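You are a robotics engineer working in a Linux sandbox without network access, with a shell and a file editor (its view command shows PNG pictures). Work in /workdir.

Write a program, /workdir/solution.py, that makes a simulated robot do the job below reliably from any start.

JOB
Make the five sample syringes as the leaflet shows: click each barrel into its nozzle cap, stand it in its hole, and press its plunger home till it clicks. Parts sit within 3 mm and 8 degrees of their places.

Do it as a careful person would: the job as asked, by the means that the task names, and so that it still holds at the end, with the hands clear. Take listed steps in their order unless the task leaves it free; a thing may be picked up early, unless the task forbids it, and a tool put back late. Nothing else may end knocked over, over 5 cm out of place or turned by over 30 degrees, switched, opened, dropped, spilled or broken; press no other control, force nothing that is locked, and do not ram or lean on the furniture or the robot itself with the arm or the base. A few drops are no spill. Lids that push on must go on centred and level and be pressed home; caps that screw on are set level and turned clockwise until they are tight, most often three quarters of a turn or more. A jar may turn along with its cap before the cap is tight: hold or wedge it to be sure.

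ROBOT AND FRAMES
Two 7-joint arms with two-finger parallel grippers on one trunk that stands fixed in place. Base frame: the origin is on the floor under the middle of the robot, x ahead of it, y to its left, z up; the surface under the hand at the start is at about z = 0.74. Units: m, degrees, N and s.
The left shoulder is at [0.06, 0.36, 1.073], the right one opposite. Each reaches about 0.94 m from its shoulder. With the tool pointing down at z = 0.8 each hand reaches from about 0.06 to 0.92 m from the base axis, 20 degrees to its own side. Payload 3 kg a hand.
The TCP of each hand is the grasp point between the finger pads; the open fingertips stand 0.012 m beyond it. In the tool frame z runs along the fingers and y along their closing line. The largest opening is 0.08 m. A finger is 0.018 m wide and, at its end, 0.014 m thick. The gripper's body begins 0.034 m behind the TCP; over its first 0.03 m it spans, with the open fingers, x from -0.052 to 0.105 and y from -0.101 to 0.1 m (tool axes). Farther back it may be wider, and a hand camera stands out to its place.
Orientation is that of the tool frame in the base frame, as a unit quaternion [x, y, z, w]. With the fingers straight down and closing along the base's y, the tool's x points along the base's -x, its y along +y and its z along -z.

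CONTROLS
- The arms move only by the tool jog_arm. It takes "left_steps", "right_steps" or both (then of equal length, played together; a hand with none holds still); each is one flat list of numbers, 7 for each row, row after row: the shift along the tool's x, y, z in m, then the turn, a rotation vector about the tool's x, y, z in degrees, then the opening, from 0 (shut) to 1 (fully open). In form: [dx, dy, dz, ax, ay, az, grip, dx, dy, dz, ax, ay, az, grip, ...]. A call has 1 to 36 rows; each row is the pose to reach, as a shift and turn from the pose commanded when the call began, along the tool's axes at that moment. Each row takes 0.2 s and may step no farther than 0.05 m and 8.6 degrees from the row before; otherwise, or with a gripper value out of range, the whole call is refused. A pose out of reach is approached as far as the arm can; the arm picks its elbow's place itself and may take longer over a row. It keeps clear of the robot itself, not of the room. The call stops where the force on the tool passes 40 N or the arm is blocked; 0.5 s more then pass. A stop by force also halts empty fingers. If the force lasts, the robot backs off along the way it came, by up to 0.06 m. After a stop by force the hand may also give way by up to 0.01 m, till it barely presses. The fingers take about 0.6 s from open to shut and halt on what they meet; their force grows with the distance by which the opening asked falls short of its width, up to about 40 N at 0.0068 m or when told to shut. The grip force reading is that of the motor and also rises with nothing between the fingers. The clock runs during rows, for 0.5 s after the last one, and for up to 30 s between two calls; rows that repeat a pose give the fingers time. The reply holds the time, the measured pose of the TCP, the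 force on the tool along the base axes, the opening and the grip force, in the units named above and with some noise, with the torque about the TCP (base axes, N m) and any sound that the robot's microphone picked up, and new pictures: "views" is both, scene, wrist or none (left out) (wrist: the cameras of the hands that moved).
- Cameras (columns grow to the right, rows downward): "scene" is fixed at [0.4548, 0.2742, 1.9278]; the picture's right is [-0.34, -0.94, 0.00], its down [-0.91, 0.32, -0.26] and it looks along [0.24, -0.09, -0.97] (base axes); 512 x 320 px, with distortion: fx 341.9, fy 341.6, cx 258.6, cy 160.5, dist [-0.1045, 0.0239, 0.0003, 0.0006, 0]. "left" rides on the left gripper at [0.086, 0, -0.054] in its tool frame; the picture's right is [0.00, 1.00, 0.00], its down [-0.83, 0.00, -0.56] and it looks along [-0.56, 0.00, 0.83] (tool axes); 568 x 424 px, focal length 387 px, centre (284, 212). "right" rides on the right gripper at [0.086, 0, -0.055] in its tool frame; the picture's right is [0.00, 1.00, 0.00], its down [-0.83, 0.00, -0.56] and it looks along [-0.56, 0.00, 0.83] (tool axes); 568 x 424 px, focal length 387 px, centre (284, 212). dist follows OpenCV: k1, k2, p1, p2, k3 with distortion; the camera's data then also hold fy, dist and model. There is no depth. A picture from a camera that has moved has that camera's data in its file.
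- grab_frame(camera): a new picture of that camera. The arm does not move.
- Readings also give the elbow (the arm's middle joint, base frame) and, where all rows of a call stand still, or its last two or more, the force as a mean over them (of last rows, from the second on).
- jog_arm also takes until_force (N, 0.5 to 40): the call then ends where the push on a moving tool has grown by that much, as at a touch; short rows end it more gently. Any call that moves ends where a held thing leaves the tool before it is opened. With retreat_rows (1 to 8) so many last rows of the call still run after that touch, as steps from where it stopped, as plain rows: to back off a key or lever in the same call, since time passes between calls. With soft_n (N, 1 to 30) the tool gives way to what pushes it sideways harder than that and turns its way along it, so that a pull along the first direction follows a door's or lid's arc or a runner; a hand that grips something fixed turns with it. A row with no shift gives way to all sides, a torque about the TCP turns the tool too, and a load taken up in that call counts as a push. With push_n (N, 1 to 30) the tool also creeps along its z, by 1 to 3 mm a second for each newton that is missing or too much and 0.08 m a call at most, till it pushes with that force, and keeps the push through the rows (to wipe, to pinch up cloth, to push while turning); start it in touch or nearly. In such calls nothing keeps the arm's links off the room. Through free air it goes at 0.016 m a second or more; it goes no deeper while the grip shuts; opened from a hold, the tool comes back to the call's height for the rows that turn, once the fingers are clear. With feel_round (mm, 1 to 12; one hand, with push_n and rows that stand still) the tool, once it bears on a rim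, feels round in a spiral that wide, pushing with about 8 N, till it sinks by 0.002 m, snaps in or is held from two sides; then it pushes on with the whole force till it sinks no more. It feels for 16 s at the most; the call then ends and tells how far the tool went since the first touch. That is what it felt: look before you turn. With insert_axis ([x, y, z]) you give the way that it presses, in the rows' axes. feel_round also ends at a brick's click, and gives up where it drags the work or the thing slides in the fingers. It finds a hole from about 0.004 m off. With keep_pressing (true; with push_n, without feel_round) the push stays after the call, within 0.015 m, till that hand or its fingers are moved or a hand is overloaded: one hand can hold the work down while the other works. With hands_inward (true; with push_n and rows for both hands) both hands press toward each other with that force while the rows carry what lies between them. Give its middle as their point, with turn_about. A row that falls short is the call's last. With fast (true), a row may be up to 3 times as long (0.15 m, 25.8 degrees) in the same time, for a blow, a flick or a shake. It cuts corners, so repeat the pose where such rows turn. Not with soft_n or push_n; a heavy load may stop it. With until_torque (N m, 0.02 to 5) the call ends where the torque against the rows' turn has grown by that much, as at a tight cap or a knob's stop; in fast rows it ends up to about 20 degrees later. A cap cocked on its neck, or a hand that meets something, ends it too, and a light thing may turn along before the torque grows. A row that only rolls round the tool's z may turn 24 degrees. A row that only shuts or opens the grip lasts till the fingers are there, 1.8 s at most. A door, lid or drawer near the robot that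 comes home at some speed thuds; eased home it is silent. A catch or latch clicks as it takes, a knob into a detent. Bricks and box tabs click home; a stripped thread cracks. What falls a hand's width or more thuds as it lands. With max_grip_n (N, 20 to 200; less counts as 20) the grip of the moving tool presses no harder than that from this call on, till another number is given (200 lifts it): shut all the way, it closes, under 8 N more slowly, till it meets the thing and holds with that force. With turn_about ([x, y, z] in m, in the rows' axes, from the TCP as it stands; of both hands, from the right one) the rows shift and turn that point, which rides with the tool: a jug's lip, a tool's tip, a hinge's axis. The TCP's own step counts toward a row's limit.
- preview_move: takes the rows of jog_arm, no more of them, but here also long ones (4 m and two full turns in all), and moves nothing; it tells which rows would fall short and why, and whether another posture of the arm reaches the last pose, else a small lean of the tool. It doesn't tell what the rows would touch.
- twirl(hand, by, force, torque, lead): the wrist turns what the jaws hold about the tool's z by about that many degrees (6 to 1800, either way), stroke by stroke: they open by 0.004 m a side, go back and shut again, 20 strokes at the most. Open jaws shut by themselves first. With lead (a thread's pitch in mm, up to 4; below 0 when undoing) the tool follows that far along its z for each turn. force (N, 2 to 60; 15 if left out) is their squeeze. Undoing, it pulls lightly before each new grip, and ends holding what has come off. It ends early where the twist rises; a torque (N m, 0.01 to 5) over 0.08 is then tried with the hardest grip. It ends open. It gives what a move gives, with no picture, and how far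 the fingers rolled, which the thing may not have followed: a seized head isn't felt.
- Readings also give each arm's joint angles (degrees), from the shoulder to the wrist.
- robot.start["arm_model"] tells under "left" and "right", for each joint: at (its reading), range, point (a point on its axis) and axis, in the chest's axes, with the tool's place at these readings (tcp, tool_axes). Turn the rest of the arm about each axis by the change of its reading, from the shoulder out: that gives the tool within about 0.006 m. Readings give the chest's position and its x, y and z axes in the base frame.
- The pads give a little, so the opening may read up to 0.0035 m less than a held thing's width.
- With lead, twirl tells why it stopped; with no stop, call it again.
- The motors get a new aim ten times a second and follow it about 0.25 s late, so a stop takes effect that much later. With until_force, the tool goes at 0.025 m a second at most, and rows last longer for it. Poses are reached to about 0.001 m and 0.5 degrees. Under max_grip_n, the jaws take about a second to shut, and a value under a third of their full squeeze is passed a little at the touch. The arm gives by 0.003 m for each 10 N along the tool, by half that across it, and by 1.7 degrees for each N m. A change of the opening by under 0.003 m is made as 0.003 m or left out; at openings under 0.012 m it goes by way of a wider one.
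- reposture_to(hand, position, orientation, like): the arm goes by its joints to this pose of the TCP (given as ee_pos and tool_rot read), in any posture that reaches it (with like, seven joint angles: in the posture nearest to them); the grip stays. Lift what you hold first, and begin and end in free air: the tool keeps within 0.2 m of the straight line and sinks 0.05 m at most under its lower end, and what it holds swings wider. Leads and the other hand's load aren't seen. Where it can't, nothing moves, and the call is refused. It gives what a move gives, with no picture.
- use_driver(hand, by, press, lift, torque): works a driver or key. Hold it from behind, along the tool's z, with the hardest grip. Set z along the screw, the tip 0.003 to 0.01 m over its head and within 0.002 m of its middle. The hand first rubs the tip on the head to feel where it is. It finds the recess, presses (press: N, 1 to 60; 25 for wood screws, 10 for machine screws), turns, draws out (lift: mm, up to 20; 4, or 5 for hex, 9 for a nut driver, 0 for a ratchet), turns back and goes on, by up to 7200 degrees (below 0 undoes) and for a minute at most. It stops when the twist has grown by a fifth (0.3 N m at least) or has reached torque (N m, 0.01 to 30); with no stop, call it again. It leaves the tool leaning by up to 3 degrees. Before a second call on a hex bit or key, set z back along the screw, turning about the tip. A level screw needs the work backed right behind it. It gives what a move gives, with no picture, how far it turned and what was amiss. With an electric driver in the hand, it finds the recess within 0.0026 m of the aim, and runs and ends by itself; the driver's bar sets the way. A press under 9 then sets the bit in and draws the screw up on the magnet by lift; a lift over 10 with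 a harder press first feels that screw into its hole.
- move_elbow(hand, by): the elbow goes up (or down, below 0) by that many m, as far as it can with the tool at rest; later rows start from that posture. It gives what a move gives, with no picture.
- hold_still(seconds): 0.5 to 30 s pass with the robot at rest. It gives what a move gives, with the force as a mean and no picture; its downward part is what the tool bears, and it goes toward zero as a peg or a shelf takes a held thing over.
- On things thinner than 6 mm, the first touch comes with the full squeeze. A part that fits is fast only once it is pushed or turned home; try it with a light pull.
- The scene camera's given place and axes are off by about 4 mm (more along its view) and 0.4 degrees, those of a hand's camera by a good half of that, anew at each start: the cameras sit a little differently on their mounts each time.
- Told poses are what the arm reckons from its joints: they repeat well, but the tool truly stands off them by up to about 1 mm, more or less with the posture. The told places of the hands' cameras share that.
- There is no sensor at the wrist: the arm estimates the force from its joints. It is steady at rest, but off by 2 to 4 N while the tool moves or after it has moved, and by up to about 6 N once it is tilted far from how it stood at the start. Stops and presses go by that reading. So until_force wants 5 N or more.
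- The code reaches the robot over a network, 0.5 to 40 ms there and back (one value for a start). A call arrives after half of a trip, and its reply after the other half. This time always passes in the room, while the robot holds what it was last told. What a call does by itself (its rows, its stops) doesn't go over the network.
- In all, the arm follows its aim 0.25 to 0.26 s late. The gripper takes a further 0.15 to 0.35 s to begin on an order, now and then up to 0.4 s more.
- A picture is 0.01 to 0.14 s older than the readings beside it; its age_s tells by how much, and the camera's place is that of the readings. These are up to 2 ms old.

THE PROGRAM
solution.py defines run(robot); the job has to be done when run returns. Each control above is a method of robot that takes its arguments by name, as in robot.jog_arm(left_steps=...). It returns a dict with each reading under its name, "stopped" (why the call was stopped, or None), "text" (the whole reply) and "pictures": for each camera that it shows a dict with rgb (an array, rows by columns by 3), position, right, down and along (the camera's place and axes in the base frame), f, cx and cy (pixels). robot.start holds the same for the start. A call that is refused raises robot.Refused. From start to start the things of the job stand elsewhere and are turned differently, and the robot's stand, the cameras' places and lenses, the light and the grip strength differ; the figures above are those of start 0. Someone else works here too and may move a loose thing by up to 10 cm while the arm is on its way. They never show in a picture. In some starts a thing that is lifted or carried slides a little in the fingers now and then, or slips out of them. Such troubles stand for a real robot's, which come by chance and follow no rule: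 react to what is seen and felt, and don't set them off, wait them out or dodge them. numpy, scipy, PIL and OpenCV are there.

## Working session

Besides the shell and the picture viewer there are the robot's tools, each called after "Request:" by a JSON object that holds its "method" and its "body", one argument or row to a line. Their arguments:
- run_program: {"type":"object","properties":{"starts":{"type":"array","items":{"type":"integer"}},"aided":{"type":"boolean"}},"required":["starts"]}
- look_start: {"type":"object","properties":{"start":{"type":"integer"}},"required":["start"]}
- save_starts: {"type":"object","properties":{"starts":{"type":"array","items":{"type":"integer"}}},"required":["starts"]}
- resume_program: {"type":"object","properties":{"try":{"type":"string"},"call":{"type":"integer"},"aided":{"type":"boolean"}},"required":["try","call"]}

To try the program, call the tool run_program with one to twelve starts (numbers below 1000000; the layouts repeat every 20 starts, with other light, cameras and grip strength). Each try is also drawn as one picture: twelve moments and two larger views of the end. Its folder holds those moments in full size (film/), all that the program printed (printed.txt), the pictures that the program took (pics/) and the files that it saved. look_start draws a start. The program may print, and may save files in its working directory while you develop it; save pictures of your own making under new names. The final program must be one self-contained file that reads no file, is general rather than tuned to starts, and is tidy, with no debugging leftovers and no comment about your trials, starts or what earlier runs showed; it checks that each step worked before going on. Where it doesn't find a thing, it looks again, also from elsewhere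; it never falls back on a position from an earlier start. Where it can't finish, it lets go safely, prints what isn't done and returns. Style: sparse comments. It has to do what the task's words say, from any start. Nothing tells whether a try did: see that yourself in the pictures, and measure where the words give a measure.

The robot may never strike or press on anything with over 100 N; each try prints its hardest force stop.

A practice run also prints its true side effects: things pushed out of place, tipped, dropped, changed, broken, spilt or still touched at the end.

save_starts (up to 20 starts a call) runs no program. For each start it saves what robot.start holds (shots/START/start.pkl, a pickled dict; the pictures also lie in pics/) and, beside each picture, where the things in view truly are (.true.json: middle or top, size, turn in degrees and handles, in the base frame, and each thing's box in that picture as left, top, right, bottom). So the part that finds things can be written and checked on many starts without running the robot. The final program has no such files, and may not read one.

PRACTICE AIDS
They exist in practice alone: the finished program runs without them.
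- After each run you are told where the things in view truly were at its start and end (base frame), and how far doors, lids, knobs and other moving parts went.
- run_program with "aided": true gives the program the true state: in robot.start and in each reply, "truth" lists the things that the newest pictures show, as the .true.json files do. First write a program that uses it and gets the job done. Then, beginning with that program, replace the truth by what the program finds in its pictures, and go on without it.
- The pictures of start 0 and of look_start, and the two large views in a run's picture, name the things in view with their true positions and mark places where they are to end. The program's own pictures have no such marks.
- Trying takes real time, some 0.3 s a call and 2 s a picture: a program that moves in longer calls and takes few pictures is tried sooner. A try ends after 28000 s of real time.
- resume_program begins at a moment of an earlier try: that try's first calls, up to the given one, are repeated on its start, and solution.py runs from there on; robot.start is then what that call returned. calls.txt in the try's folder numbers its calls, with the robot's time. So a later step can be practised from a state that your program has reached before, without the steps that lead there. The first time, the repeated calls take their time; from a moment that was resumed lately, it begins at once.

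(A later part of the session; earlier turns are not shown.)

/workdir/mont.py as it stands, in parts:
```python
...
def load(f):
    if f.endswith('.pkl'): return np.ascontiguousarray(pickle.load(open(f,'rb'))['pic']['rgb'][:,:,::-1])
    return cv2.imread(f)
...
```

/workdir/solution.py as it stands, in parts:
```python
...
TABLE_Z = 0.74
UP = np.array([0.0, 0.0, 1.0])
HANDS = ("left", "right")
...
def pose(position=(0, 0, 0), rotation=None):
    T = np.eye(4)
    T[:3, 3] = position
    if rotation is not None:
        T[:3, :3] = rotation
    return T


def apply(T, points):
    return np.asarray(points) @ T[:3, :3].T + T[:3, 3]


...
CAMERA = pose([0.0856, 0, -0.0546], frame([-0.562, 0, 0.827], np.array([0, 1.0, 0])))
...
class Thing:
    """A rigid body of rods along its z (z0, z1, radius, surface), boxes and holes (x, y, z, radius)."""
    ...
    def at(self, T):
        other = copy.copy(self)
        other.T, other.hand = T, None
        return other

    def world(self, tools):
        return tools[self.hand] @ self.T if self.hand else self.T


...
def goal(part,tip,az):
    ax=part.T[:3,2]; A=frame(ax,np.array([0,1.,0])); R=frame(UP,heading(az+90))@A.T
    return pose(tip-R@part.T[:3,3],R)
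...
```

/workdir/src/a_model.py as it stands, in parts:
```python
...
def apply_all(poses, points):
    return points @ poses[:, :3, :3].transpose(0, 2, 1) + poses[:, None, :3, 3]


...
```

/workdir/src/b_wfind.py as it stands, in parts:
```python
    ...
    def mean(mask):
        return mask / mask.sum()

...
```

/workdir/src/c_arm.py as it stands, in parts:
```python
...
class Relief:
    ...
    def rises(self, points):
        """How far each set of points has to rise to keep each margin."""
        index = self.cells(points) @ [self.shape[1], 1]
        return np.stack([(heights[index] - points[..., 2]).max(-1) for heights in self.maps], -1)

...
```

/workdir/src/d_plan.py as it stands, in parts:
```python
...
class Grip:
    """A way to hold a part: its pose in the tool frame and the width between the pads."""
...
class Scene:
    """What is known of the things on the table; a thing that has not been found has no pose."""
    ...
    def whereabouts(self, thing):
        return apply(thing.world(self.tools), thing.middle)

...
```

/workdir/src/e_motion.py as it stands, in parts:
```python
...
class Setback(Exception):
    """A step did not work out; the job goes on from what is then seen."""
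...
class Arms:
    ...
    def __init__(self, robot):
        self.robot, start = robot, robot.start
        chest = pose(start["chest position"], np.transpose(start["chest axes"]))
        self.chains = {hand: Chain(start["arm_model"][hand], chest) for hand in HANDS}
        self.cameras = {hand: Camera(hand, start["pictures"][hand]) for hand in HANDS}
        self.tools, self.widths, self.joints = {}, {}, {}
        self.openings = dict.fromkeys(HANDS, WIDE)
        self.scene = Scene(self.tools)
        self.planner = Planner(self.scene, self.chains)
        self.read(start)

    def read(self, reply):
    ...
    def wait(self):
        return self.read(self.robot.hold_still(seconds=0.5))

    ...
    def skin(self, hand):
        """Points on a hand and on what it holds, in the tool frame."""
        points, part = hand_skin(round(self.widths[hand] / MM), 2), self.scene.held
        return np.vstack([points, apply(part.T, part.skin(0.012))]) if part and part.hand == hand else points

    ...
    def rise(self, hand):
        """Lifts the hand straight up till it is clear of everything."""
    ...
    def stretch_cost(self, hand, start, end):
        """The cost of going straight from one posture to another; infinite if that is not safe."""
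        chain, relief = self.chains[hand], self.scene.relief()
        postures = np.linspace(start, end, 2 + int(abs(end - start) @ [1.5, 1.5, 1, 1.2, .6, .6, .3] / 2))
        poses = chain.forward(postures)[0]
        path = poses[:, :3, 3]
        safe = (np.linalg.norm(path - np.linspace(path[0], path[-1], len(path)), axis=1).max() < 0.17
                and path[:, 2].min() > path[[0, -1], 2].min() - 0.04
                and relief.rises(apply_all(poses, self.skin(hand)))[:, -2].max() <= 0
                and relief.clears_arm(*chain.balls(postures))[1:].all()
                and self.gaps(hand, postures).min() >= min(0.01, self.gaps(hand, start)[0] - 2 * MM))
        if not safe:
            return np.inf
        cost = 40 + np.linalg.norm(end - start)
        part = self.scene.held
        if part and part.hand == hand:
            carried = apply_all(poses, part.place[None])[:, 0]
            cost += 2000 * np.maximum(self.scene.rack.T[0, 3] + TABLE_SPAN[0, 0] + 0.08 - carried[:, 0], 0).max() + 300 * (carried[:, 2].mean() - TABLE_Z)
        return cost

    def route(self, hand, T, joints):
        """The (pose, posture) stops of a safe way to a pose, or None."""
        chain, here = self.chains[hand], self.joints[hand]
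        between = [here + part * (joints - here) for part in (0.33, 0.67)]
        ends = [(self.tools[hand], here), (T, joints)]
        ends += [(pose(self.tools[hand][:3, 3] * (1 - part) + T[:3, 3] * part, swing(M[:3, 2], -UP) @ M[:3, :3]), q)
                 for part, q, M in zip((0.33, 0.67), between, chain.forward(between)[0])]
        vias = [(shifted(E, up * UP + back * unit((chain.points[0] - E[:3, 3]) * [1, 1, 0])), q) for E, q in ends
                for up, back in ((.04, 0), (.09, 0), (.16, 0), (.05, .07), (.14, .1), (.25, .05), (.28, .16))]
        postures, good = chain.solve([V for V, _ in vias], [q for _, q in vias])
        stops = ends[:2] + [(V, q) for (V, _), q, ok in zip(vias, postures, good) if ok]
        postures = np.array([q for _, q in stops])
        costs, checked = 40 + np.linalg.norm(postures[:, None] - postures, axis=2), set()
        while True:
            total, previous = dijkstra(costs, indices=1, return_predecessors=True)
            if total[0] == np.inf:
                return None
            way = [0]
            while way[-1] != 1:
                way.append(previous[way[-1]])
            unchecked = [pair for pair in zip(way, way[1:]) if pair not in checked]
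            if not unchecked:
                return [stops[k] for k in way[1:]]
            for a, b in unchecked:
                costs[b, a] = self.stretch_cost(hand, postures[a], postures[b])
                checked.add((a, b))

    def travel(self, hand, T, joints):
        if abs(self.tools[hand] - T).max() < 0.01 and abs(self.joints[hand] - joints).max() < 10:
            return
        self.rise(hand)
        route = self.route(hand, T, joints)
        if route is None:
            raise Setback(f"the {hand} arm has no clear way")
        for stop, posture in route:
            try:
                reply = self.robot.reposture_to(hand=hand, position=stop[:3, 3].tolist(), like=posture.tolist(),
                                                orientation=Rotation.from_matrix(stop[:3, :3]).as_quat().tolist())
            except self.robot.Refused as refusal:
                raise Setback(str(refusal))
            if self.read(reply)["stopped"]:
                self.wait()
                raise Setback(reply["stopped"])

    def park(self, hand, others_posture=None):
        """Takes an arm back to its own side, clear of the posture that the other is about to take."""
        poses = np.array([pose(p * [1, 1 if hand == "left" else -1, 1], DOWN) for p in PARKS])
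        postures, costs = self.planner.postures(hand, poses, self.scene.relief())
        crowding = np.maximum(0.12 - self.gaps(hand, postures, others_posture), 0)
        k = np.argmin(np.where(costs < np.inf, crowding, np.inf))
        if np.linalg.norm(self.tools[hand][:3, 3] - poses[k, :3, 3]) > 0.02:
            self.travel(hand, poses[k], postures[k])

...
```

```bash
cd /workdir && cat > dbg.py <<'E'


# ---- practice-only instrumentation ----
import pickle,time,base64,traceback
np.set_printoptions(precision=2,suppress=True,linewidth=200)
class Proxy:
    def __init__(s,robot,start=None,n=0):
        s._r=robot; s.start={**(start or {}),**{k:v for k,v in robot.start.items() if v is not None and k!='pictures' or not start}}; s.Refused=robot.Refused; s.n=n; s.clock=0; s.truth=[]; s.log=open('log.txt','w'); s.pics=0
    def __getattr__(s,name):
        def call(**kw):
            try: r=getattr(s._r,name)(**kw)
            except s.Refused as e: print('   REFUSED',name,e,file=s.log,flush=True); raise
            s.n+=1; s.clock=r.get('clock',s.clock)
            if name=='grab_frame': s.truth=r.get('truth') or []; s.pics+=1
            h=kw.get('hand') or next((k for k in HANDS if k+'_steps' in kw),None)
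            if h: print('      c%d'%s.n,name[:3],h[0],np.array(r[h+'_ee_pos'])*1e3,'F',r[h+'_ft_force'],'w',r[h+'_width'],kw.get('until_force',''),r.get('heard') or '',(r['stopped'] or '')[:110],file=s.log,flush=True)
            elif r.get('heard'): print('      heard',r['heard'],file=s.log)
            return r
        return call
def dump_scene(sc): return dict(things={str(t):(t.T,t.hand,t.rods) for t in sc.things},pressed=[p.size for p in sc.pressed],unexplored=[u.boxes for u in sc.unexplored])
def load_scene(sc,d):
    sc.things=[t for t in sc.things if str(t) in d['things']]
    for t in sc.things: t.T,t.hand,t.rods=d['things'][str(t)]
    sc.pressed={sc.plungers[i] for i in d['pressed']}; sc.unexplored=[Thing('unexplored',boxes=b).at(pose(TABLE_Z*UP)) for b in d['unexplored']]
def gangle(T): return np.degrees(np.arctan2(-T[0,2],-T[2,2]))
BaseJob=Job
class Job(BaseJob):
    def __init__(s,robot):
        st=pickle.loads(base64.b64decode(STATE)) if 'STATE' in globals() else None
        fake={'arm_model':st['model'],'pictures':{h:{'rgb':np.full((424,568,3),100)} for h in HANDS}} if st else None
        super().__init__(Proxy(robot,fake,st['call'] if st else 0)); s.meta=open('meta.pkl','wb'); s.k=0; s.st=st; s.t0=time.process_time()
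        if st:
            load_scene(s.scene,st['scene']); s.k=st['k']
            for h in HANDS: s.cameras[h].mount,s.cameras[h].gain=st['cams'][h]
            s.openings=st['openings']; s.destination=st['dest']; s.grip=st['grip'] and Grip(*st['grip'])
            s.current=next((t for t in s.scene.things if str(t)==st['current']),None)
    def say(s,*a): print(*a,file=s.robot.log,flush=True)
    def state(s):
        return dict(k=s.k,call=s.robot.n,scene=dump_scene(s.scene),cams={h:(c.mount,c.gain) for h,c in s.cameras.items()},openings=dict(s.openings),dest=s.destination,
            grip=s.grip and (s.grip.T,s.grip.width),current=str(s.current),tools=dict(s.tools),widths=dict(s.widths),joints=dict(s.joints),model=s.robot.start['arm_model'],chest=s.robot.start['chest position'])
    def survey(s):
        if not s.st:
            super().survey(); s.say('surveyed; mounts',*[x for c in s.cameras.values() for D in [np.linalg.inv(CAMERA)@c.mount] for x in (D[:3,3]*1e3,Rotation.from_matrix(D[:3,:3]).as_rotvec(degrees=True))])
    def step(s):
        pickle.dump(('step',s.state()),s.meta); s.meta.flush()
        s.say('STEP',s.k,'call',s.robot.n,'clock',s.robot.clock,'cpu %.0f'%(time.process_time()-s.t0),'held',s.scene.held); s.k+=1
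        if s.k>globals().get('STOP',999): return True
        try: return super().step()
        except (Setback,s.robot.Refused) as e: s.say('  SETBACK',e); raise
    def picture(s,hand):
        v=super().picture(hand); v.n=s.robot.pics-1
        pickle.dump(('view',dict(s.state(),hand=hand,f=v.f,c=v.centre+.5,truth=s.robot.truth)),s.meta); s.meta.flush(); s.say('      pic',v.n,hand)
        return v
    def true(s,t):
        p=s.scene.whereabouts(t); L=[x for x in s.robot.truth if t.kind in x['name']]
        if not L: return ''
        x=min(L,key=lambda x:np.linalg.norm(x['centre']-p)); T=t.world(s.tools)
        return 'err %s tilt %s'%((apply(T,UP*x['size'][2]/2)-x['centre'])*1e3,x['tilt'])
    def note(s,tag,*a):
        if tag=='hold':
            p,T,q=a; s.say('  hold',p,'q %.2f'%q,'foot',(T[:3,3]-s.grip.T[:3,3])*1e3,'ang %.1f y %.1f'%(gangle(T)-gangle(s.grip.T),np.degrees(T[1,2])))
        elif tag=='line':
            p,t,met,views,A,B=a; s.say('  line',p,t,[v.n for v in views],*met.values(),'corr',(B-A)[:3,3]*1e3,'foot',(p.T[:3,3]-s.grip.T[:3,3])*1e3,'target',t.T[:3,3]*1e3,np.degrees(t.T[:2,2]))
        elif tag=='aligned':
            p,t,m=a; s.say('  aligned',(apply(p.world(s.tools),UP*p.foot)-apply(t.T,m))*1e3,np.degrees(p.world(s.tools)[:2,2]))
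        elif tag=='push': s.say('  push',a[2],a[0].get('heard'))
        elif tag=='plan':
            c,t,pick,place=a[0]; s.say('  plan %.1f'%c,t,pick.hand,'pinch' if pick.grip.pinch else '%.0f'%gangle(pick.grip.T),t.place,'' if place is None else place[:2,3])
        elif tag=='standing': s.say('  standing',*[(str(p),m,(p.T[:3,3]-s.scene.goal(p)[0][:3,3])*1e3) for p,m in a[1].items()])
        else: s.say(' ',tag,*[round(x,4) if isinstance(x,float) else x for x in a])
    def finish(s):
        if 'STOP' not in globals(): super().finish()
        print('steps',s.k,'calls',s.robot.n,'pics',s.robot.pics,'clock',s.robot.clock,'cpu %.0f'%(time.process_time()-s.t0))
E
cat > mk.py <<'E'
"""mk.py [final] | [stop=N] [from=RUNDIR:STEP] [extra.py]"""
import sys,glob,pickle,base64
def meta(d):
    f=open(d+'/meta.pkl','rb'); o=[]
    try:
        while 1: o.append(pickle.load(f))
    except Exception: return o
if __name__=='__main__':
    s=''.join(open(f).read() for f in sorted(glob.glob('/workdir/src/*.py')))
    if 'final' not in sys.argv:
        s+=open('/workdir/dbg.py').read()
        for a in sys.argv[1:]:
            if a.startswith('stop='): s+='\nSTOP=%s\n'%a[5:]
            elif a.startswith('from='):
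                d,k=a[5:].split(':'); d=glob.glob('/workdir/runs/'+d)[0]; st=[x for t,x in meta(d) if t=='step' and x['k']==int(k)][0]
                s+='\nSTATE=%r\n'%base64.b64encode(pickle.dumps(st)).decode(); print(d,'call',st['call'])
            else: s+=open(a).read()
    compile(s,'s','exec'); open('/workdir/solution.py','w').write(s)
E
python mk.py stop=8; python -m pyflakes solution.py 2>&1 | head
```

```text
python3.13: No module named pyflakes
```

Request:
{"method": "run_program", "body": {
  "starts": [0],
  "aided": true
}}

```text
start 0: the program ran to its end; ended at 283 s after 174 calls; force stops 0; side effects: none; picture: runs/010_start0/film.png
truly, at the start (base frame, m): nozzle cap middle [0.841, 0.318, 0.753], turned -96.0 degrees; nozzle cap middle [0.879, 0.041, 0.753], turned 27.0 degrees; nozzle cap middle [0.592, 0.132, 0.753], turned 88.0 degrees; nozzle cap middle [0.668, 0.371, 0.753], turned 27.0 degrees; nozzle cap middle [0.71, -0.102, 0.753], turned -105.0 degrees; five millilitre barrel middle [0.716, 0.069, 0.749], turned -3.0 degrees; plunger middle [0.715, -0.141, 0.779], turned -133.0 degrees; ten millilitre barrel middle [0.653, 0.678, 0.751], turned 54.0 degrees; plunger middle [0.812, -0.274, 0.8], turned -108.0 degrees; twenty millilitre barrel middle [0.865, 0.469, 0.753], turned -158.0 degrees; plunger middle [0.606, -0.224, 0.795], turned 99.0 degrees; thirty millilitre barrel middle [0.62, 0.473, 0.755], turned -124.0 degrees; plunger middle [0.793, -0.363, 0.799], turned -126.0 degrees; sixty millilitre barrel middle [0.672, 0.616, 0.757], turned -114.0 degrees; plunger middle [0.724, -0.016, 0.808], turned 155.0 degrees; barrel holder middle [0.73, 0.435, 0.758], turned -90.0 degrees
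truly, at the end (base frame, m): nozzle cap middle [0.879, 0.041, 0.753], turned 27.0 degrees; nozzle cap middle [0.668, 0.371, 0.753], turned 27.0 degrees; nozzle cap middle [0.71, -0.102, 0.753], turned -105.0 degrees; five millilitre barrel middle [0.781, 0.208, 0.797], turned -155.0 degrees; plunger middle [0.715, -0.141, 0.779], turned -133.0 degrees; ten millilitre barrel middle [0.653, 0.678, 0.751], turned 54.0 degrees; plunger middle [0.812, -0.274, 0.8], turned -108.0 degrees; twenty millilitre barrel middle [0.865, 0.469, 0.753], turned -158.0 degrees; plunger middle [0.606, -0.224, 0.795], turned 99.0 degrees; thirty millilitre barrel middle [0.62, 0.473, 0.755], turned -124.0 degrees; plunger middle [0.793, -0.363, 0.799], turned -126.0 degrees; sixty millilitre barrel middle [0.649, 0.605, 0.757], turned 90.0 degrees; plunger middle [0.724, -0.016, 0.808], turned 155.0 degrees; barrel holder middle [0.73, 0.435, 0.758], turned -90.0 degrees
Trying again: it found no way there; nothing moved.
steps 9 calls 173 pics 35 clock 282.8 cpu 48
```

```bash
cd /workdir; sed -n '/surveyed/,$p' runs/010_start0/log.txt | cut -c1-190
```

```text
surveyed; mounts [ 0.94  2.12 -0.74] [0.03 0.1  0.52] [ 0.06  0.21 -0.84] [-0.15  0.07  0.11]
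STEP 0 call 58 clock 76.6 cpu 28 held None
  plan 8.5 5 ml barrel left pinch [0.72 0.07 0.75] [0.67 0.28]
      c59 rep r [ 419.4 -419.9 1100.4] F [0.2, 0.1, 0.0] w 0.0801   
      c60 rep l [720.4  95.2 908.2] F [0.6, -0.6, -0.7] w 0.0801   
      pic 18 left
      c63 rep l [707.6 106.4 930.3] F [-0.7, 1.7, -1.2] w 0.0801   
      pic 19 left
      c66 jog l [707.7 106.9 930.4] F [-1.4, 0.7, -0.5] w 0.0129   
      c67 jog l [708.  105.4 891. ] F [-3.0, 1.6, 1.0] w 0.0129 5  
      c68 jog l [708.1 106.3 850.6] F [-1.1, -0.9, 0.5] w 0.0129 5  
      c69 jog l [708.2 105.9 810.9] F [-1.1, 1.4, 0.0] w 0.0129 5  
      c70 jog l [708.  106.5 775.7] F [-2.1, 0.9, 0.5] w 0.0129 5  
      c71 jog l [707.9 106.2 768.4] F [-1.8, 2.4, 1.6] w 0.0129 5  
      c72 jog l [707.5 105.4 768.1] F [-1.6, 0.8, 1.8] w 0.0025   
      c73 jog l [707.4 105.8 782.1] F [-1.0, 1.6, -0.8] w 0.0025   
      c74 jog l [708.1 104.9 929. ] F [-2.2, 1.0, -1.8] w 0.0025   
STEP 1 call 74 clock 136.2 cpu 33 held 5 ml barrel
      c75 rep l [602.5 319.1 813.4] F [-0.9, -0.7, -3.4] w 0.0025   
      c76 jog l [602.7 319.9 778.7] F [-3.7, -0.8, 0.9] w 0.0025 6  
      c77 jog l [603.4 319.5 771.5] F [-3.2, 0.1, 0.6] w 0.0025 6  
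      c78 jog l [603.3 319.5 771.5] F [-3.1, 0.1, 0.7] w 0.0134   
      c79 jog l [603.3 319.9 786.5] F [-3.7, 0.4, -2.2] w 0.0134   
      c80 jog l [602.8 319.9 806.2] F [-1.4, 0.1, -4.6] w 0.0134   
      c81 rep l [620.2 279.3 908.2] F [-2.0, 2.5, -2.8] w 0.0134   
      c82 jog l [620.3 278.9 908.5] F [-2.0, 2.1, -2.4] w 0.0795   
      pic 20 left
STEP 2 call 84 clock 149.6 cpu 34 held None
  plan 1.9 5 ml barrel left 45 [0.63 0.3  0.75] 
      c85 rep l [808.1 346.2 908.8] F [-2.5, 0.1, -1.6] w 0.0795   
      pic 21 left
      c88 rep l [655.  284.9 908.6] F [0.1, 0.9, 0.7] w 0.0795   
      pic 22 left
      c91 rep l [615.4 313.5 798.6] F [-1.8, 0.4, -1.1] w 0.0795   
      pic 23 left
      c94 jog l [615.3 313.4 798.9] F [-1.1, 0.7, -1.1] w 0.0213   
      c95 jog l [616.  313.  764.7] F [0.0, -0.3, 1.2] w 0.0213 8  
      c96 jog l [615.  314.2 756.7] F [-1.7, 0.4, 0.5] w 0.0213 8  
      c97 jog l [615.  314.3 756.6] F [-2.0, 0.4, 0.2] w 0.0137   
      c98 jog l [615.  314.2 784.6] F [-2.1, -2.3, -3.3] w 0.0137   
STEP 3 call 98 clock 170.7 cpu 37 held 5 ml barrel
   REFUSED reposture_to it found no way there; nothing moved
  SETBACK it found no way there; nothing moved
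STEP 4 call 98 clock 170.7 cpu 38 held 5 ml barrel
      c99 rep l [614.9 314.5 823.7] F [-0.4, -1.4, -1.4] w 0.0137   
      c100 rep l [841.8 323.7 856.6] F [0.3, -3.5, -0.1] w 0.0137   
      pic 24 left
  hold 5 ml barrel q 0.77 foot [ 2.05  0.26 -0.75] ang 0.7 y -0.1
      c103 jog l [841.5 323.3 845.2] F [-1.5, -2.5, 0.2] w 0.0137 8  
      c104 jog l [841.2 323.5 837.6] F [-1.7, -2.2, -0.1] w 0.0137 8  
      pic 25 left
      c107 rep r [680.6 225.2 982.2] F [-0.7, 0.2, 2.6] w 0.0801   
      c108 rep r [680.3 226.2 892.6] F [0.6, 1.1, 2.1] w 0.0801   
      pic 26 right
  hold 5 ml barrel q 0.82 foot [ 1.9   0.26 -0.59] ang 0.4 y -0.1
  line 5 ml barrel 5 ml cap [25, 26] [166. 197.] [115. 126.] corr [0.19 0.68 0.48] foot [ 1.97  0.25 -0.64] target [841.88 319.02 740.44] [-0. -0.]
      c111 jog l [841.5 324.2 835.4] F [-1.8, -1.6, 0.5] w 0.0137   
      c112 jog l [842.3 322.7 833. ] F [-1.7, -0.8, 0.6] w 0.0137   
      c113 jog l [841.5 323.5 830.1] F [-2.4, -1.1, 0.7] w 0.0137   
      c114 jog l [841.5 323.6 830.3] F [-2.3, -1.1, 0.9] w 0.0137   
  aligned [ 0.01 -0.08  2.17] [-0.2  0.1]
      c115 jog l [841.6 323.7 825.9] F [-1.5, -2.3, 4.5] w 0.0137 6  
      c116 jog l [843.  324.3 816.2] F [-1.6, -2.1, 4.1] w 0.0137 22 snap stopped in row 19 (left hand): the force on the tool changed by as much as was asked; the commanded pose now l
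  push 22 snap
      c118 jog l [841.5 323.9 829. ] F [-0.9, -2.2, -1.4] w 0.0137   
      c119 jog l [841.3 324.3 856.6] F [-1.3, -2.9, -1.6] w 0.0137   
      c120 rep r [697.2 198.8 926.7] F [-1.6, 1.8, 0.8] w 0.0801   
      pic 27 right
STEP 5 call 122 clock 206.1 cpu 40 held 5 ml barrel
      c123 rep r [ 420.1 -420.4 1099.8] F [0.5, 0.9, 2.8] w 0.0801   
      c124 rep l [841.8 324.  896.6] F [0.6, -1.5, -0.3] w 0.0137   
      c125 rep l [780.  213.1 912.1] F [2.4, -1.9, -0.8] w 0.0137   
      pic 28 left
  hold 5 ml barrel q 0.72 foot [ 2.33  0.17 -1.12] ang 1.4 y 0.1
      c128 jog l [779.9 213.2 895.9] F [0.6, -2.4, 0.8] w 0.0137 8  
      c129 jog l [779.8 213.  888.9] F [0.9, -1.9, 0.2] w 0.0137 8  
      pic 29 left
      c132 rep r [654.4 136.  894.7] F [-0.1, -0.2, 2.3] w 0.0801   
      pic 30 right
  hold 5 ml barrel q 0.74 foot [ 1.83  0.18 -0.59] ang -0.3 y 0.1
  line 5 ml barrel rack [29, 30] [195. 262.] [356. 371.] corr [ 0.17 -0.    0.7 ] foot [ 1.77  0.18 -0.53] target [780.74 101.4  740.54] [0. 0.]
      c135 jog l [780.4 213.2 886.5] F [0.0, -1.9, -0.4] w 0.0137   
      c136 jog l [780.4 213.3 883.6] F [-0.8, -1.5, -0.3] w 0.0137   
      c137 jog l [780.3 213.3 881.5] F [-0.8, -2.2, 0.0] w 0.0137   
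  aligned [-0.07 -0.28  2.38] [0.07 0.28]
      c138 jog l [779.8 213.1 841.9] F [0.2, -1.8, 2.1] w 0.0137 11  
      c139 jog l [780.5 213.6 833. ] F [-0.9, -2.3, 1.9] w 0.0137 11  
      c140 jog l [780.9 213.  825.9] F [-1.4, -2.4, 1.7] w 0.0137 11  
  inserted 5 ml barrel 0.0004 0.005
      c141 jog l [780.9 213.1 825.9] F [-1.5, -2.3, 1.7] w 0.0316   
      c142 jog l [780.3 212.9 840.5] F [-0.8, -1.8, -2.6] w 0.0316   
      c143 jog l [780.4 213.2 879.2] F [0.0, -1.6, -2.0] w 0.0316   
      c144 rep r [639.5  90.9 955.8] F [0.0, -0.1, -0.5] w 0.0801   
      pic 31 right
  standing ('5 ml barrel', array([74., 75.]), array([ 0.53, -0.94, -0.5 ]))
STEP 6 call 146 clock 235.8 cpu 42 held None
  plan 7.9 60 ml barrel left pinch [0.67 0.62 0.76] [0.72 0.6 ]
      c147 rep r [ 419.9 -419.9 1100.1] F [0.7, 1.2, 0.9] w 0.0801   
      c148 rep l [686.  594.1 916.8] F [-0.7, 1.1, -3.0] w 0.0316   
      c149 jog l [686.3 593.7 917. ] F [-0.2, 0.8, -2.9] w 0.0798   
      pic 32 left
      c152 rep l [734.5 596.5 851.9] F [-1.7, 0.1, -0.5] w 0.0798   
      pic 33 left
      c155 jog l [734.6 596.5 851.9] F [-1.7, -0.2, -0.7] w 0.0129   
      c156 jog l [735.1 596.6 811.9] F [-1.3, -0.7, -1.9] w 0.0129 5  
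      c157 jog l [734.9 595.9 793.5] F [-1.3, -0.2, -1.6] w 0.0129 5  
      c158 jog l [735.1 596.1 786.7] F [-0.4, -0.5, 0.7] w 0.0129 5  
      c159 jog l [735.  596.5 786.7] F [-1.2, 0.3, 1.6] w 0.002   
      c160 jog l [734.5 596.1 800.6] F [-1.3, 0.1, -4.9] w 0.002   
      c161 jog l [735.2 596.2 851.5] F [-0.3, -1.5, -3.0] w 0.002   
STEP 7 call 161 clock 263.9 cpu 47 held 60 ml barrel
      c162 rep l [583.1 602.1 852.8] F [-0.8, -0.1, -2.0] w 0.002   
      c163 jog l [584.  602.1 812.8] F [-0.6, -0.5, -1.4] w 0.002 6  
      c164 jog l [584.  601.2 796. ] F [-1.8, 0.1, 0.3] w 0.002 6  
      c165 jog l [583.6 601.1 788.4] F [-1.6, 0.2, 2.0] w 0.002 6  stopped in row 5 (left hand): the force on the tool changed by as much as was asked; the commanded pose now li
      c167 jog l [583.6 601.2 788.3] F [-1.7, 0.0, 1.2] w 0.0129   
      c168 jog l [583.5 601.5 803.4] F [-2.2, 0.3, -2.5] w 0.0129   
      c169 jog l [583.5 601.1 821.9] F [-0.8, 0.5, -1.0] w 0.0129   
      c170 rep l [644.  575.6 916.9] F [-2.4, 4.4, -3.0] w 0.0129   
      c171 jog l [644.  575.6 916.9] F [-2.1, 4.4, -2.9] w 0.0798   
      pic 34 left
STEP 8 call 173 clock 282.8 cpu 48 held None
```

View /workdir/runs/010_start0/film.png

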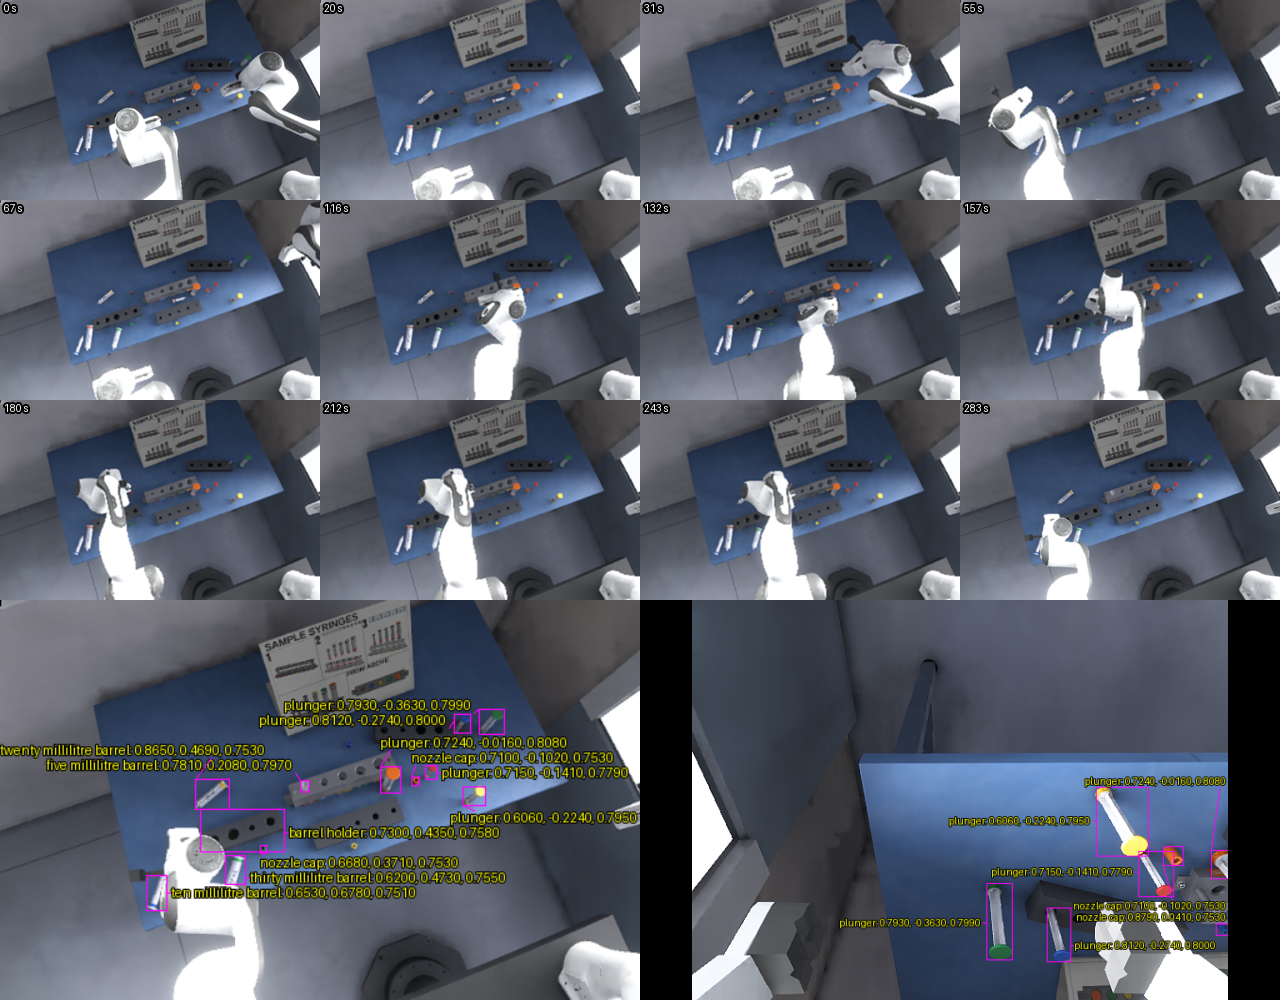

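```bash
cd /workdir && python - <<'E'
p='src/e_motion.py'; s=open(p).read()
old=s[s.index("        cost = 40 + np.linalg.norm(end - start)"):s.index("    def route(")]
new='''        # Loose things may have been moved since they were seen, so low stretches near them cost extra.
        wary = np.full(len(path), TABLE_Z + 0.05)
        for thing in self.scene.loose:
            near = np.linalg.norm(path[:, :2] - thing.place[:2], axis=1) < 0.2
            wary[near] = np.maximum(wary[near], 2 * thing.place[2] - TABLE_Z + 0.015)
        sideways = np.linalg.norm(np.diff(points[:, ::10, :2], axis=0), axis=2).mean(1)
        cost = 40 + np.linalg.norm(end - start) + 2500 * sideways @ (points[..., 2].min(1) < wary)[1:]
        part = self.scene.held
        if part and part.hand == hand:
            carried = apply_all(poses, part.place[None])[:, 0]
            overhang = max(self.scene.rack.T[0, 3] + TABLE_SPAN[0, 0] + 0.08 - carried[:, 0].min(), 0)
            cost += 3000 * overhang + 300 * (carried[:, 2].max() - TABLE_Z)
        return cost

'''
s=s.replace(old,new)
s=s.replace("        path = poses[:, :3, 3]\n","        path, points = poses[:, :3, 3], apply_all(poses, self.skin(hand))\n")
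s=s.replace("relief.rises(apply_all(poses, self.skin(hand)))[:, -2].max() <= 0","relief.rises(points)[:, -2].max() <= 0")
s=s.replace('''        safe = (np.linalg.norm(path''','''        safe = (not any(abs(np.array([start, end]) - pair).max() < 3 for pair in self.refused)
                and np.linalg.norm(path''')
old=s[s.index("        if abs(self.tools[hand] - T).max() < 0.01 and"):s.index("    def park(")]
new='''        for _ in range(6):
            if abs(self.tools[hand] - T).max() < 0.01 and abs(self.joints[hand] - joints).max() < 10:
                return
            self.rise(hand)
            route = self.route(hand, T, joints)
            if route is None:
                break
            if all(self.reposture(hand, *stop) for stop in route):
                return
        raise Setback(f"the {hand} arm has no clear way")

    def reposture(self, hand, T, joints):
        try:
            reply = self.robot.reposture_to(hand=hand, position=T[:3, 3].tolist(), like=joints.tolist(),
                                            orientation=Rotation.from_matrix(T[:3, :3]).as_quat().tolist())
        except self.robot.Refused:
            self.refused.append((self.joints[hand], joints))
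            return False
        if self.read(reply)["stopped"]:
            self.wait()
            raise Setback(reply["stopped"])
        return True

'''
s=s.replace(old,new)
s=s.replace("        self.scene = Scene(self.tools)","        self.refused = []\n        self.scene = Scene(self.tools)")
open(p,'w').write(s)
E
python mk.py
```

```text
(no output)
```

Request:
{"method": "run_program", "body": {
  "starts": [0,2,4,6,7,14],
  "aided": true
}}

```text
start 0: the program ran to its end; ended at 1121 s after 719 calls; force stops 0; side effects: plunger on the floor; picture: runs/011_start0/film.png
truly, at the start (base frame, m): nozzle cap middle [0.841, 0.318, 0.753], turned -96.0 degrees; nozzle cap middle [0.879, 0.041, 0.753], turned 27.0 degrees; nozzle cap middle [0.592, 0.132, 0.753], turned 88.0 degrees; nozzle cap middle [0.668, 0.371, 0.753], turned 27.0 degrees; nozzle cap middle [0.71, -0.102, 0.753], turned -105.0 degrees; five millilitre barrel middle [0.716, 0.069, 0.749], turned -3.0 degrees; plunger middle [0.715, -0.141, 0.779], turned -133.0 degrees; ten millilitre barrel middle [0.653, 0.678, 0.751], turned 54.0 degrees; plunger middle [0.812, -0.274, 0.8], turned -108.0 degrees; twenty millilitre barrel middle [0.865, 0.469, 0.753], turned -158.0 degrees; plunger middle [0.606, -0.224, 0.795], turned 99.0 degrees; thirty millilitre barrel middle [0.62, 0.473, 0.755], turned -124.0 degrees; plunger middle [0.793, -0.363, 0.799], turned -126.0 degrees; sixty millilitre barrel middle [0.672, 0.616, 0.757], turned -114.0 degrees; plunger middle [0.724, -0.016, 0.808], turned 155.0 degrees; barrel holder middle [0.73, 0.435, 0.758], turned -90.0 degrees
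truly, at the end (base frame, m): nozzle cap middle [0.78, 0.208, 0.757], turned -116.0 degrees; nozzle cap middle [0.879, 0.041, 0.753], turned 27.0 degrees; nozzle cap middle [0.78, 0.101, 0.757], turned 163.0 degrees; nozzle cap middle [0.78, 0.046, 0.757], turned 53.0 degrees; nozzle cap middle [0.777, -0.006, 0.764], turned 40.0 degrees; five millilitre barrel middle [0.78, 0.207, 0.797], turned -156.0 degrees; plunger middle [0.782, -0.238, 0.748], turned -175.0 degrees; ten millilitre barrel middle [0.653, 0.678, 0.751], turned 54.0 degrees; plunger middle [0.816, -0.282, 0.8], turned -124.0 degrees; twenty millilitre barrel middle [0.78, 0.1, 0.813], turned -179.0 degrees; plunger middle [0.374, -0.174, 0.012], turned 75.0 degrees; thirty millilitre barrel middle [0.78, 0.046, 0.817], turned -139.0 degrees; plunger middle [0.78, 0.046, 0.832], turned -140.0 degrees; sixty millilitre barrel middle [0.625, -0.263, 0.758], turned -175.0 degrees; plunger middle [0.757, -0.203, 0.756], turned 131.0 degrees
Trying again: there is no way to take the 10 ml barrel.
Trying again: there is no way to take the 10 ml barrel.
Trying again: there is no way to take the 10 ml barrel.
Trying again: the 60 ml plunger did not click home.
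The 20 ml plunger was not found.
The 60 ml barrel was not found.
Trying again: there is no way to take the 5 ml plunger.
Trying again: there is no way to take the 5 ml plunger.
Trying again: there is no way to take the 5 ml plunger.
Not done: the 5 ml, 10 ml, 20 ml, 60 ml syringe.
steps 32 calls 719 pics 142 clock 1121.0 cpu 161

start 2: the program ran to its end; ended at 1187 s after 796 calls; force stops 0; side effects: none; picture: runs/011_start2/film.png
truly, at the start (base frame, m): nozzle cap middle [0.589, -0.114, 0.753], turned -22.0 degrees; nozzle cap middle [0.607, -0.151, 0.753], turned -84.0 degrees; nozzle cap middle [0.851, 0.012, 0.753], turned 44.0 degrees; nozzle cap middle [0.801, 0.124, 0.753], turned -119.0 degrees; nozzle cap middle [0.784, 0.003, 0.753], turned -163.0 degrees; five millilitre barrel middle [0.886, 0.472, 0.749], turned 118.0 degrees; plunger middle [0.654, -0.118, 0.779], turned -47.0 degrees; ten millilitre barrel middle [0.577, 0.264, 0.751], turned 7.0 degrees; plunger middle [0.752, -0.365, 0.8], turned -94.0 degrees; twenty millilitre barrel middle [0.673, 0.082, 0.753], turned 165.0 degrees; plunger middle [0.649, -0.241, 0.795], turned -56.0 degrees; thirty millilitre barrel middle [0.649, 0.15, 0.759], turned -166.0 degrees; plunger middle [0.642, -0.496, 0.799], turned 5.0 degrees; sixty millilitre barrel middle [0.807, 0.333, 0.757], turned 38.0 degrees; plunger middle [0.52, -0.155, 0.808], turned -74.0 degrees; cap holder middle [0.6, 0.05, 0.749], turned -90.0 degrees
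truly, at the end (base frame, m): nozzle cap middle [0.73, 0.158, 0.757], turned -29.0 degrees; nozzle cap middle [0.729, 0.104, 0.757], turned -55.0 degrees; nozzle cap middle [0.73, 0.05, 0.757], turned 58.0 degrees; nozzle cap middle [0.73, -0.004, 0.757], turned -136.0 degrees; nozzle cap middle [0.73, -0.058, 0.757], turned -117.0 degrees; five millilitre barrel middle [0.73, 0.158, 0.797], turned 172.0 degrees; plunger middle [0.73, 0.158, 0.812], turned 119.0 degrees; ten millilitre barrel middle [0.73, 0.104, 0.81], turned 179.0 degrees; plunger middle [0.73, 0.104, 0.825], turned -141.0 degrees; twenty millilitre barrel middle [0.73, 0.05, 0.813], turned -165.0 degrees; plunger middle [0.73, 0.05, 0.828], turned -118.0 degrees; thirty millilitre barrel middle [0.73, -0.004, 0.817], turned 117.0 degrees; plunger middle [0.73, -0.004, 0.832], turned -42.0 degrees; sixty millilitre barrel middle [0.73, -0.058, 0.826], turned -134.0 degrees; plunger middle [0.73, -0.058, 0.841], turned -170.0 degrees; barrel holder middle [0.68, 0.385, 0.758], turned -90.0 degrees
Trying again: the right arm has no clear way.
Trying again: the right arm has no clear way.
Trying again: the right arm has no clear way.
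All five syringes are made.
steps 43 calls 796 pics 129 clock 1187.1 cpu 126

start 4: the program ran to its end; ended at 1417 s after 935 calls; force stops 1, the hardest at 40 N; side effects: none; picture: runs/011_start4/film.png
truly, at the start (base frame, m): nozzle cap middle [0.564, -0.174, 0.753], turned 66.0 degrees; nozzle cap middle [0.671, 0.078, 0.753], turned -66.0 degrees; nozzle cap middle [0.808, -0.033, 0.753], turned 68.0 degrees; nozzle cap middle [0.679, 0.306, 0.753], turned -131.0 degrees; nozzle cap middle [0.677, 0.124, 0.753], turned -179.0 degrees; five millilitre barrel middle [0.885, 0.423, 0.749], turned 171.0 degrees; plunger middle [0.81, -0.14, 0.779], turned 55.0 degrees; ten millilitre barrel middle [0.55, 0.183, 0.751], turned 155.0 degrees; plunger middle [0.68, -0.443, 0.8], turned -90.0 degrees; twenty millilitre barrel middle [0.64, 0.157, 0.753], turned -110.0 degrees; plunger middle [0.616, -0.427, 0.795], turned 83.0 degrees; thirty millilitre barrel middle [0.63, 0.51, 0.755], turned 8.0 degrees; plunger middle [0.599, -0.245, 0.799], turned -176.0 degrees; sixty millilitre barrel middle [0.678, 0.276, 0.757], turned -130.0 degrees; plunger middle [0.675, -0.068, 0.808], turned 106.0 degrees; cap holder middle [0.6, 0.0, 0.749], turned -90.0 degrees
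truly, at the end (base frame, m): nozzle cap middle [0.73, 0.108, 0.757], turned 23.0 degrees; nozzle cap middle [0.73, 0.054, 0.757], turned -22.0 degrees; nozzle cap middle [0.73, 0.0, 0.757], turned 67.0 degrees; nozzle cap middle [0.73, -0.108, 0.757], turned -118.0 degrees; five millilitre barrel middle [0.73, 0.108, 0.797], turned -25.0 degrees; plunger middle [0.73, 0.108, 0.812], turned -6.0 degrees; ten millilitre barrel middle [0.73, 0.054, 0.81], turned -135.0 degrees; plunger middle [0.73, 0.054, 0.825], turned -120.0 degrees; twenty millilitre barrel middle [0.73, 0.0, 0.813], turned 75.0 degrees; plunger middle [0.73, 0.0, 0.828], turned 120.0 degrees; thirty millilitre barrel middle [0.655, 0.328, 0.755], turned -60.0 degrees; plunger middle [0.599, -0.245, 0.799], turned -176.0 degrees; sixty millilitre barrel middle [0.73, -0.108, 0.826], turned 165.0 degrees; plunger middle [0.73, -0.108, 0.841], turned 151.0 degrees; plunger holder middle [0.68, -0.335, 0.757], turned -90.0 degrees
Trying again: the left arm has no clear way.
Trying again: the left arm has no clear way.
Trying again: the left arm has no clear way.
Trying again: the nozzle of the 60 ml barrel met the rim of its cap.
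Trying again: the 30 ml cap did not stay on the nozzle.
Trying again: the 30 ml cap did not stay on the nozzle.
Trying again: the 30 ml cap did not stay on the nozzle.
Trying again: stopped (left hand): the force on the tool passed its limit at 40 N (the readings are from after the stop); the commanded pose is now the measured one.
Trying again: the 30 ml barrel slipped out of the fingers.
Trying again: the 60 ml plunger is not where it was.
Trying again: the left arm has no clear way.
Trying again: the left arm has no clear way.
Trying again: the left arm has no clear way.
Trying again: the right arm has no clear way.
Not done: the 30 ml syringe.
steps 57 calls 935 pics 150 clock 1417.4 cpu 160

start 6: the program ran to its end; ended at 1653 s after 1126 calls; force stops 0; side effects: none; picture: runs/011_start6/film.png
truly, at the start (base frame, m): nozzle cap middle [0.659, -0.1, 0.753], turned -72.0 degrees; nozzle cap middle [0.562, -0.238, 0.753], turned 156.0 degrees; nozzle cap middle [0.664, 0.116, 0.753], turned -34.0 degrees; nozzle cap middle [0.625, -0.175, 0.753], turned -21.0 degrees; nozzle cap middle [0.742, 0.231, 0.753], turned -85.0 degrees; five millilitre barrel middle [0.613, 0.238, 0.749], turned 138.0 degrees; plunger middle [0.851, -0.202, 0.779], turned 48.0 degrees; ten millilitre barrel middle [0.568, 0.332, 0.751], turned -3.0 degrees; plunger middle [0.69, -0.423, 0.8], turned -88.0 degrees; twenty millilitre barrel middle [0.812, 0.215, 0.753], turned 180.0 degrees; plunger middle [0.85, -0.48, 0.795], turned -60.0 degrees; plunger middle [0.567, -0.484, 0.799], turned 38.0 degrees; sixty millilitre barrel middle [0.678, 0.004, 0.758], turned -178.0 degrees; plunger middle [0.577, -0.313, 0.808], turned -49.0 degrees; plunger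 holder middle [0.686, -0.315, 0.757], turned -88.0 degrees; cap holder middle [0.6, 0.0, 0.749], turned -90.0 degrees
truly, at the end (base frame, m): nozzle cap middle [0.73, 0.108, 0.757], turned -179.0 degrees; nozzle cap middle [0.73, 0.054, 0.757], turned -176.0 degrees; nozzle cap middle [0.73, 0.0, 0.757], turned 26.0 degrees; nozzle cap middle [0.73, -0.054, 0.757], turned 21.0 degrees; nozzle cap middle [0.73, -0.108, 0.757], turned -41.0 degrees; five millilitre barrel middle [0.73, 0.108, 0.797], turned 165.0 degrees; plunger middle [0.73, 0.108, 0.812], turned 87.0 degrees; ten millilitre barrel middle [0.73, 0.054, 0.81], turned -137.0 degrees; plunger middle [0.73, 0.054, 0.825], turned -120.0 degrees; twenty millilitre barrel middle [0.73, 0.0, 0.813], turned -135.0 degrees; plunger middle [0.719, -0.592, 0.795], turned -62.0 degrees; thirty millilitre barrel middle [0.73, -0.054, 0.817], turned 132.0 degrees; plunger middle [0.567, -0.484, 0.799], turned 38.0 degrees; sixty millilitre barrel middle [0.73, -0.108, 0.826], turned -118.0 degrees; plunger middle [0.577, -0.313, 0.808], turned -49.0 degrees; barrel holder middle [0.68, 0.335, 0.758], turned -90.0 degrees
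Trying again: the left arm has no clear way.
Trying again: the left arm has no clear way.
Trying again: the left arm has no clear way.
Trying again: the 30 ml barrel slipped out of the fingers.
Trying again: the 60 ml barrel is not where it was.
The 60 ml barrel was not found.
Trying again: the left arm has no clear way.
Trying again: the left arm has no clear way.
Trying again: the left arm has no clear way.
Trying again: the left arm has no clear way.
The 30 ml barrel was not found.
Trying again: the right arm has no clear way.
Trying again: the right arm has no clear way.
Trying again: the right arm has no clear way.
Trying again: the right arm has no clear way.
Trying again: the right arm has no clear way.
Trying again: the right arm has no clear way.
Trying again: the right arm has no clear way.
Trying again: the right arm has no clear way.
Trying again: the right arm has no clear way.
Trying again: the right arm has no clear way.
Not done: the 20 ml, 30 ml, 60 ml syringe.
steps 64 calls 1126 pics 231 clock 1653.1 cpu 183

start 7: the program ran to its end; ended at 1151 s after 794 calls; force stops 0; side effects: none; picture: runs/011_start7/film.png
truly, at the start (base frame, m): nozzle cap middle [0.623, 0.167, 0.753], turned 96.0 degrees; nozzle cap middle [0.661, 0.034, 0.753], turned -113.0 degrees; nozzle cap middle [0.795, -0.022, 0.753], turned 75.0 degrees; five millilitre barrel middle [0.769, 0.125, 0.749], turned -144.0 degrees; plunger middle [0.749, -0.5, 0.779], turned 97.0 degrees; ten millilitre barrel middle [0.848, 0.382, 0.751], turned 173.0 degrees; plunger middle [0.674, -0.474, 0.8], turned -94.0 degrees; twenty millilitre barrel middle [0.602, 0.453, 0.753], turned 114.0 degrees; plunger middle [0.624, -0.549, 0.795], turned -13.0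 degrees; thirty millilitre barrel middle [0.812, 0.209, 0.755], turned -157.0 degrees; plunger middle [0.575, -0.481, 0.799], turned 120.0 degrees; sixty millilitre barrel middle [0.566, 0.164, 0.757], turned -176.0 degrees; plunger middle [0.559, -0.275, 0.808], turned -81.0 degrees; barrel holder middle [0.68, 0.285, 0.758], turned -90.0 degrees; plunger holder middle [0.681, -0.366, 0.757], turned -94.0 degrees; cap holder middle [0.6, -0.05, 0.749], turned -90.0 degrees
truly, at the end (base frame, m): nozzle cap middle [0.73, 0.058, 0.757], turned 79.0 degrees; nozzle cap middle [0.73, 0.004, 0.757], turned -153.0 degrees; nozzle cap middle [0.73, -0.05, 0.757], turned -69.0 degrees; nozzle cap middle [0.73, -0.104, 0.757], turned 44.0 degrees; nozzle cap middle [0.73, -0.158, 0.757], turned -38.0 degrees; five millilitre barrel middle [0.73, 0.058, 0.797], turned 122.0 degrees; plunger middle [0.73, 0.058, 0.812], turned 117.0 degrees; ten millilitre barrel middle [0.73, 0.004, 0.81], turned -133.0 degrees; plunger middle [0.73, 0.004, 0.825], turned 160.0 degrees; twenty millilitre barrel middle [0.73, -0.05, 0.813], turned -136.0 degrees; plunger middle [0.73, -0.05, 0.828], turned -58.0 degrees; thirty millilitre barrel middle [0.73, -0.104, 0.817], turned -118.0 degrees; plunger middle [0.73, -0.104, 0.832], turned 107.0 degrees; sixty millilitre barrel middle [0.73, -0.158, 0.826], turned -13.0 degrees; plunger middle [0.73, -0.158, 0.841], turned -146.0 degrees; plunger holder middle [0.681, -0.366, 0.757], turned -94.0 degrees
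Trying again: the 60 ml barrel did not go into the rack.
All five syringes are made.
steps 38 calls 793 pics 125 clock 1151.4 cpu 126

start 14: the program ran to its end; ended at 1402 s after 947 calls; force stops 0; side effects: none; picture: runs/011_start14/film.png
truly, at the start (base frame, m): nozzle cap middle [0.723, 0.154, 0.753], turned 15.0 degrees; nozzle cap middle [0.709, 0.037, 0.753], turned 40.0 degrees; nozzle cap middle [0.593, 0.42, 0.753], turned -47.0 degrees; nozzle cap middle [0.71, 0.259, 0.753], turned -89.0 degrees; nozzle cap middle [0.581, 0.073, 0.753], turned 132.0 degrees; five millilitre barrel middle [0.649, 0.477, 0.749], turned 51.0 degrees; plunger middle [0.698, -0.209, 0.779], turned 79.0 degrees; ten millilitre barrel middle [0.687, 0.579, 0.751], turned -69.0 degrees; plunger middle [0.864, -0.345, 0.8], turned -64.0 degrees; twenty millilitre barrel middle [0.834, 0.531, 0.753], turned -156.0 degrees; plunger middle [0.661, -0.082, 0.795], turned -173.0 degrees; thirty millilitre barrel middle [0.664, 0.371, 0.755], turned -173.0 degrees; plunger middle [0.714, -0.424, 0.799], turned 4.0 degrees; sixty millilitre barrel middle [0.631, 0.535, 0.758], turned -120.0 degrees; plunger middle [0.627, -0.305, 0.808], turned -43.0 degrees; barrel holder middle [0.73, 0.435, 0.758], turned -90.0 degrees
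truly, at the end (base frame, m): nozzle cap middle [0.78, 0.208, 0.757], turned -46.0 degrees; nozzle cap middle [0.779, 0.154, 0.757], turned 25.0 degrees; nozzle cap middle [0.78, 0.1, 0.757], turned 9.0 degrees; nozzle cap middle [0.78, 0.046, 0.757], turned -29.0 degrees; nozzle cap middle [0.78, -0.008, 0.757], turned 175.0 degrees; five millilitre barrel middle [0.78, 0.208, 0.797], turned -136.0 degrees; plunger middle [0.78, 0.208, 0.812], turned 89.0 degrees; ten millilitre barrel middle [0.78, 0.154, 0.81], turned -120.0 degrees; plunger middle [0.88, 0.182, 0.75], turned -82.0 degrees; twenty millilitre barrel middle [0.781, 0.1, 0.813], turned -127.0 degrees; plunger middle [0.781, 0.1, 0.828], turned 158.0 degrees; thirty millilitre barrel middle [0.78, 0.046, 0.817], turned -134.0 degrees; plunger middle [0.78, 0.046, 0.832], turned 1.0 degrees; sixty millilitre barrel middle [0.78, -0.008, 0.826], turned 163.0 degrees; plunger middle [0.78, -0.008, 0.841], turned -93.0 degrees
Trying again: the left arm has no clear way.
Trying again: the left arm has no clear way.
Trying again: the left arm has no clear way.
Trying again: the left arm has no clear way.
Trying again: the 10 ml plunger did not click home.
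The 10 ml plunger was not found.
The 10 ml barrel was not found.
Not done: the 10 ml syringe.
steps 46 calls 947 pics 171 clock 1402.2 cpu 172
```

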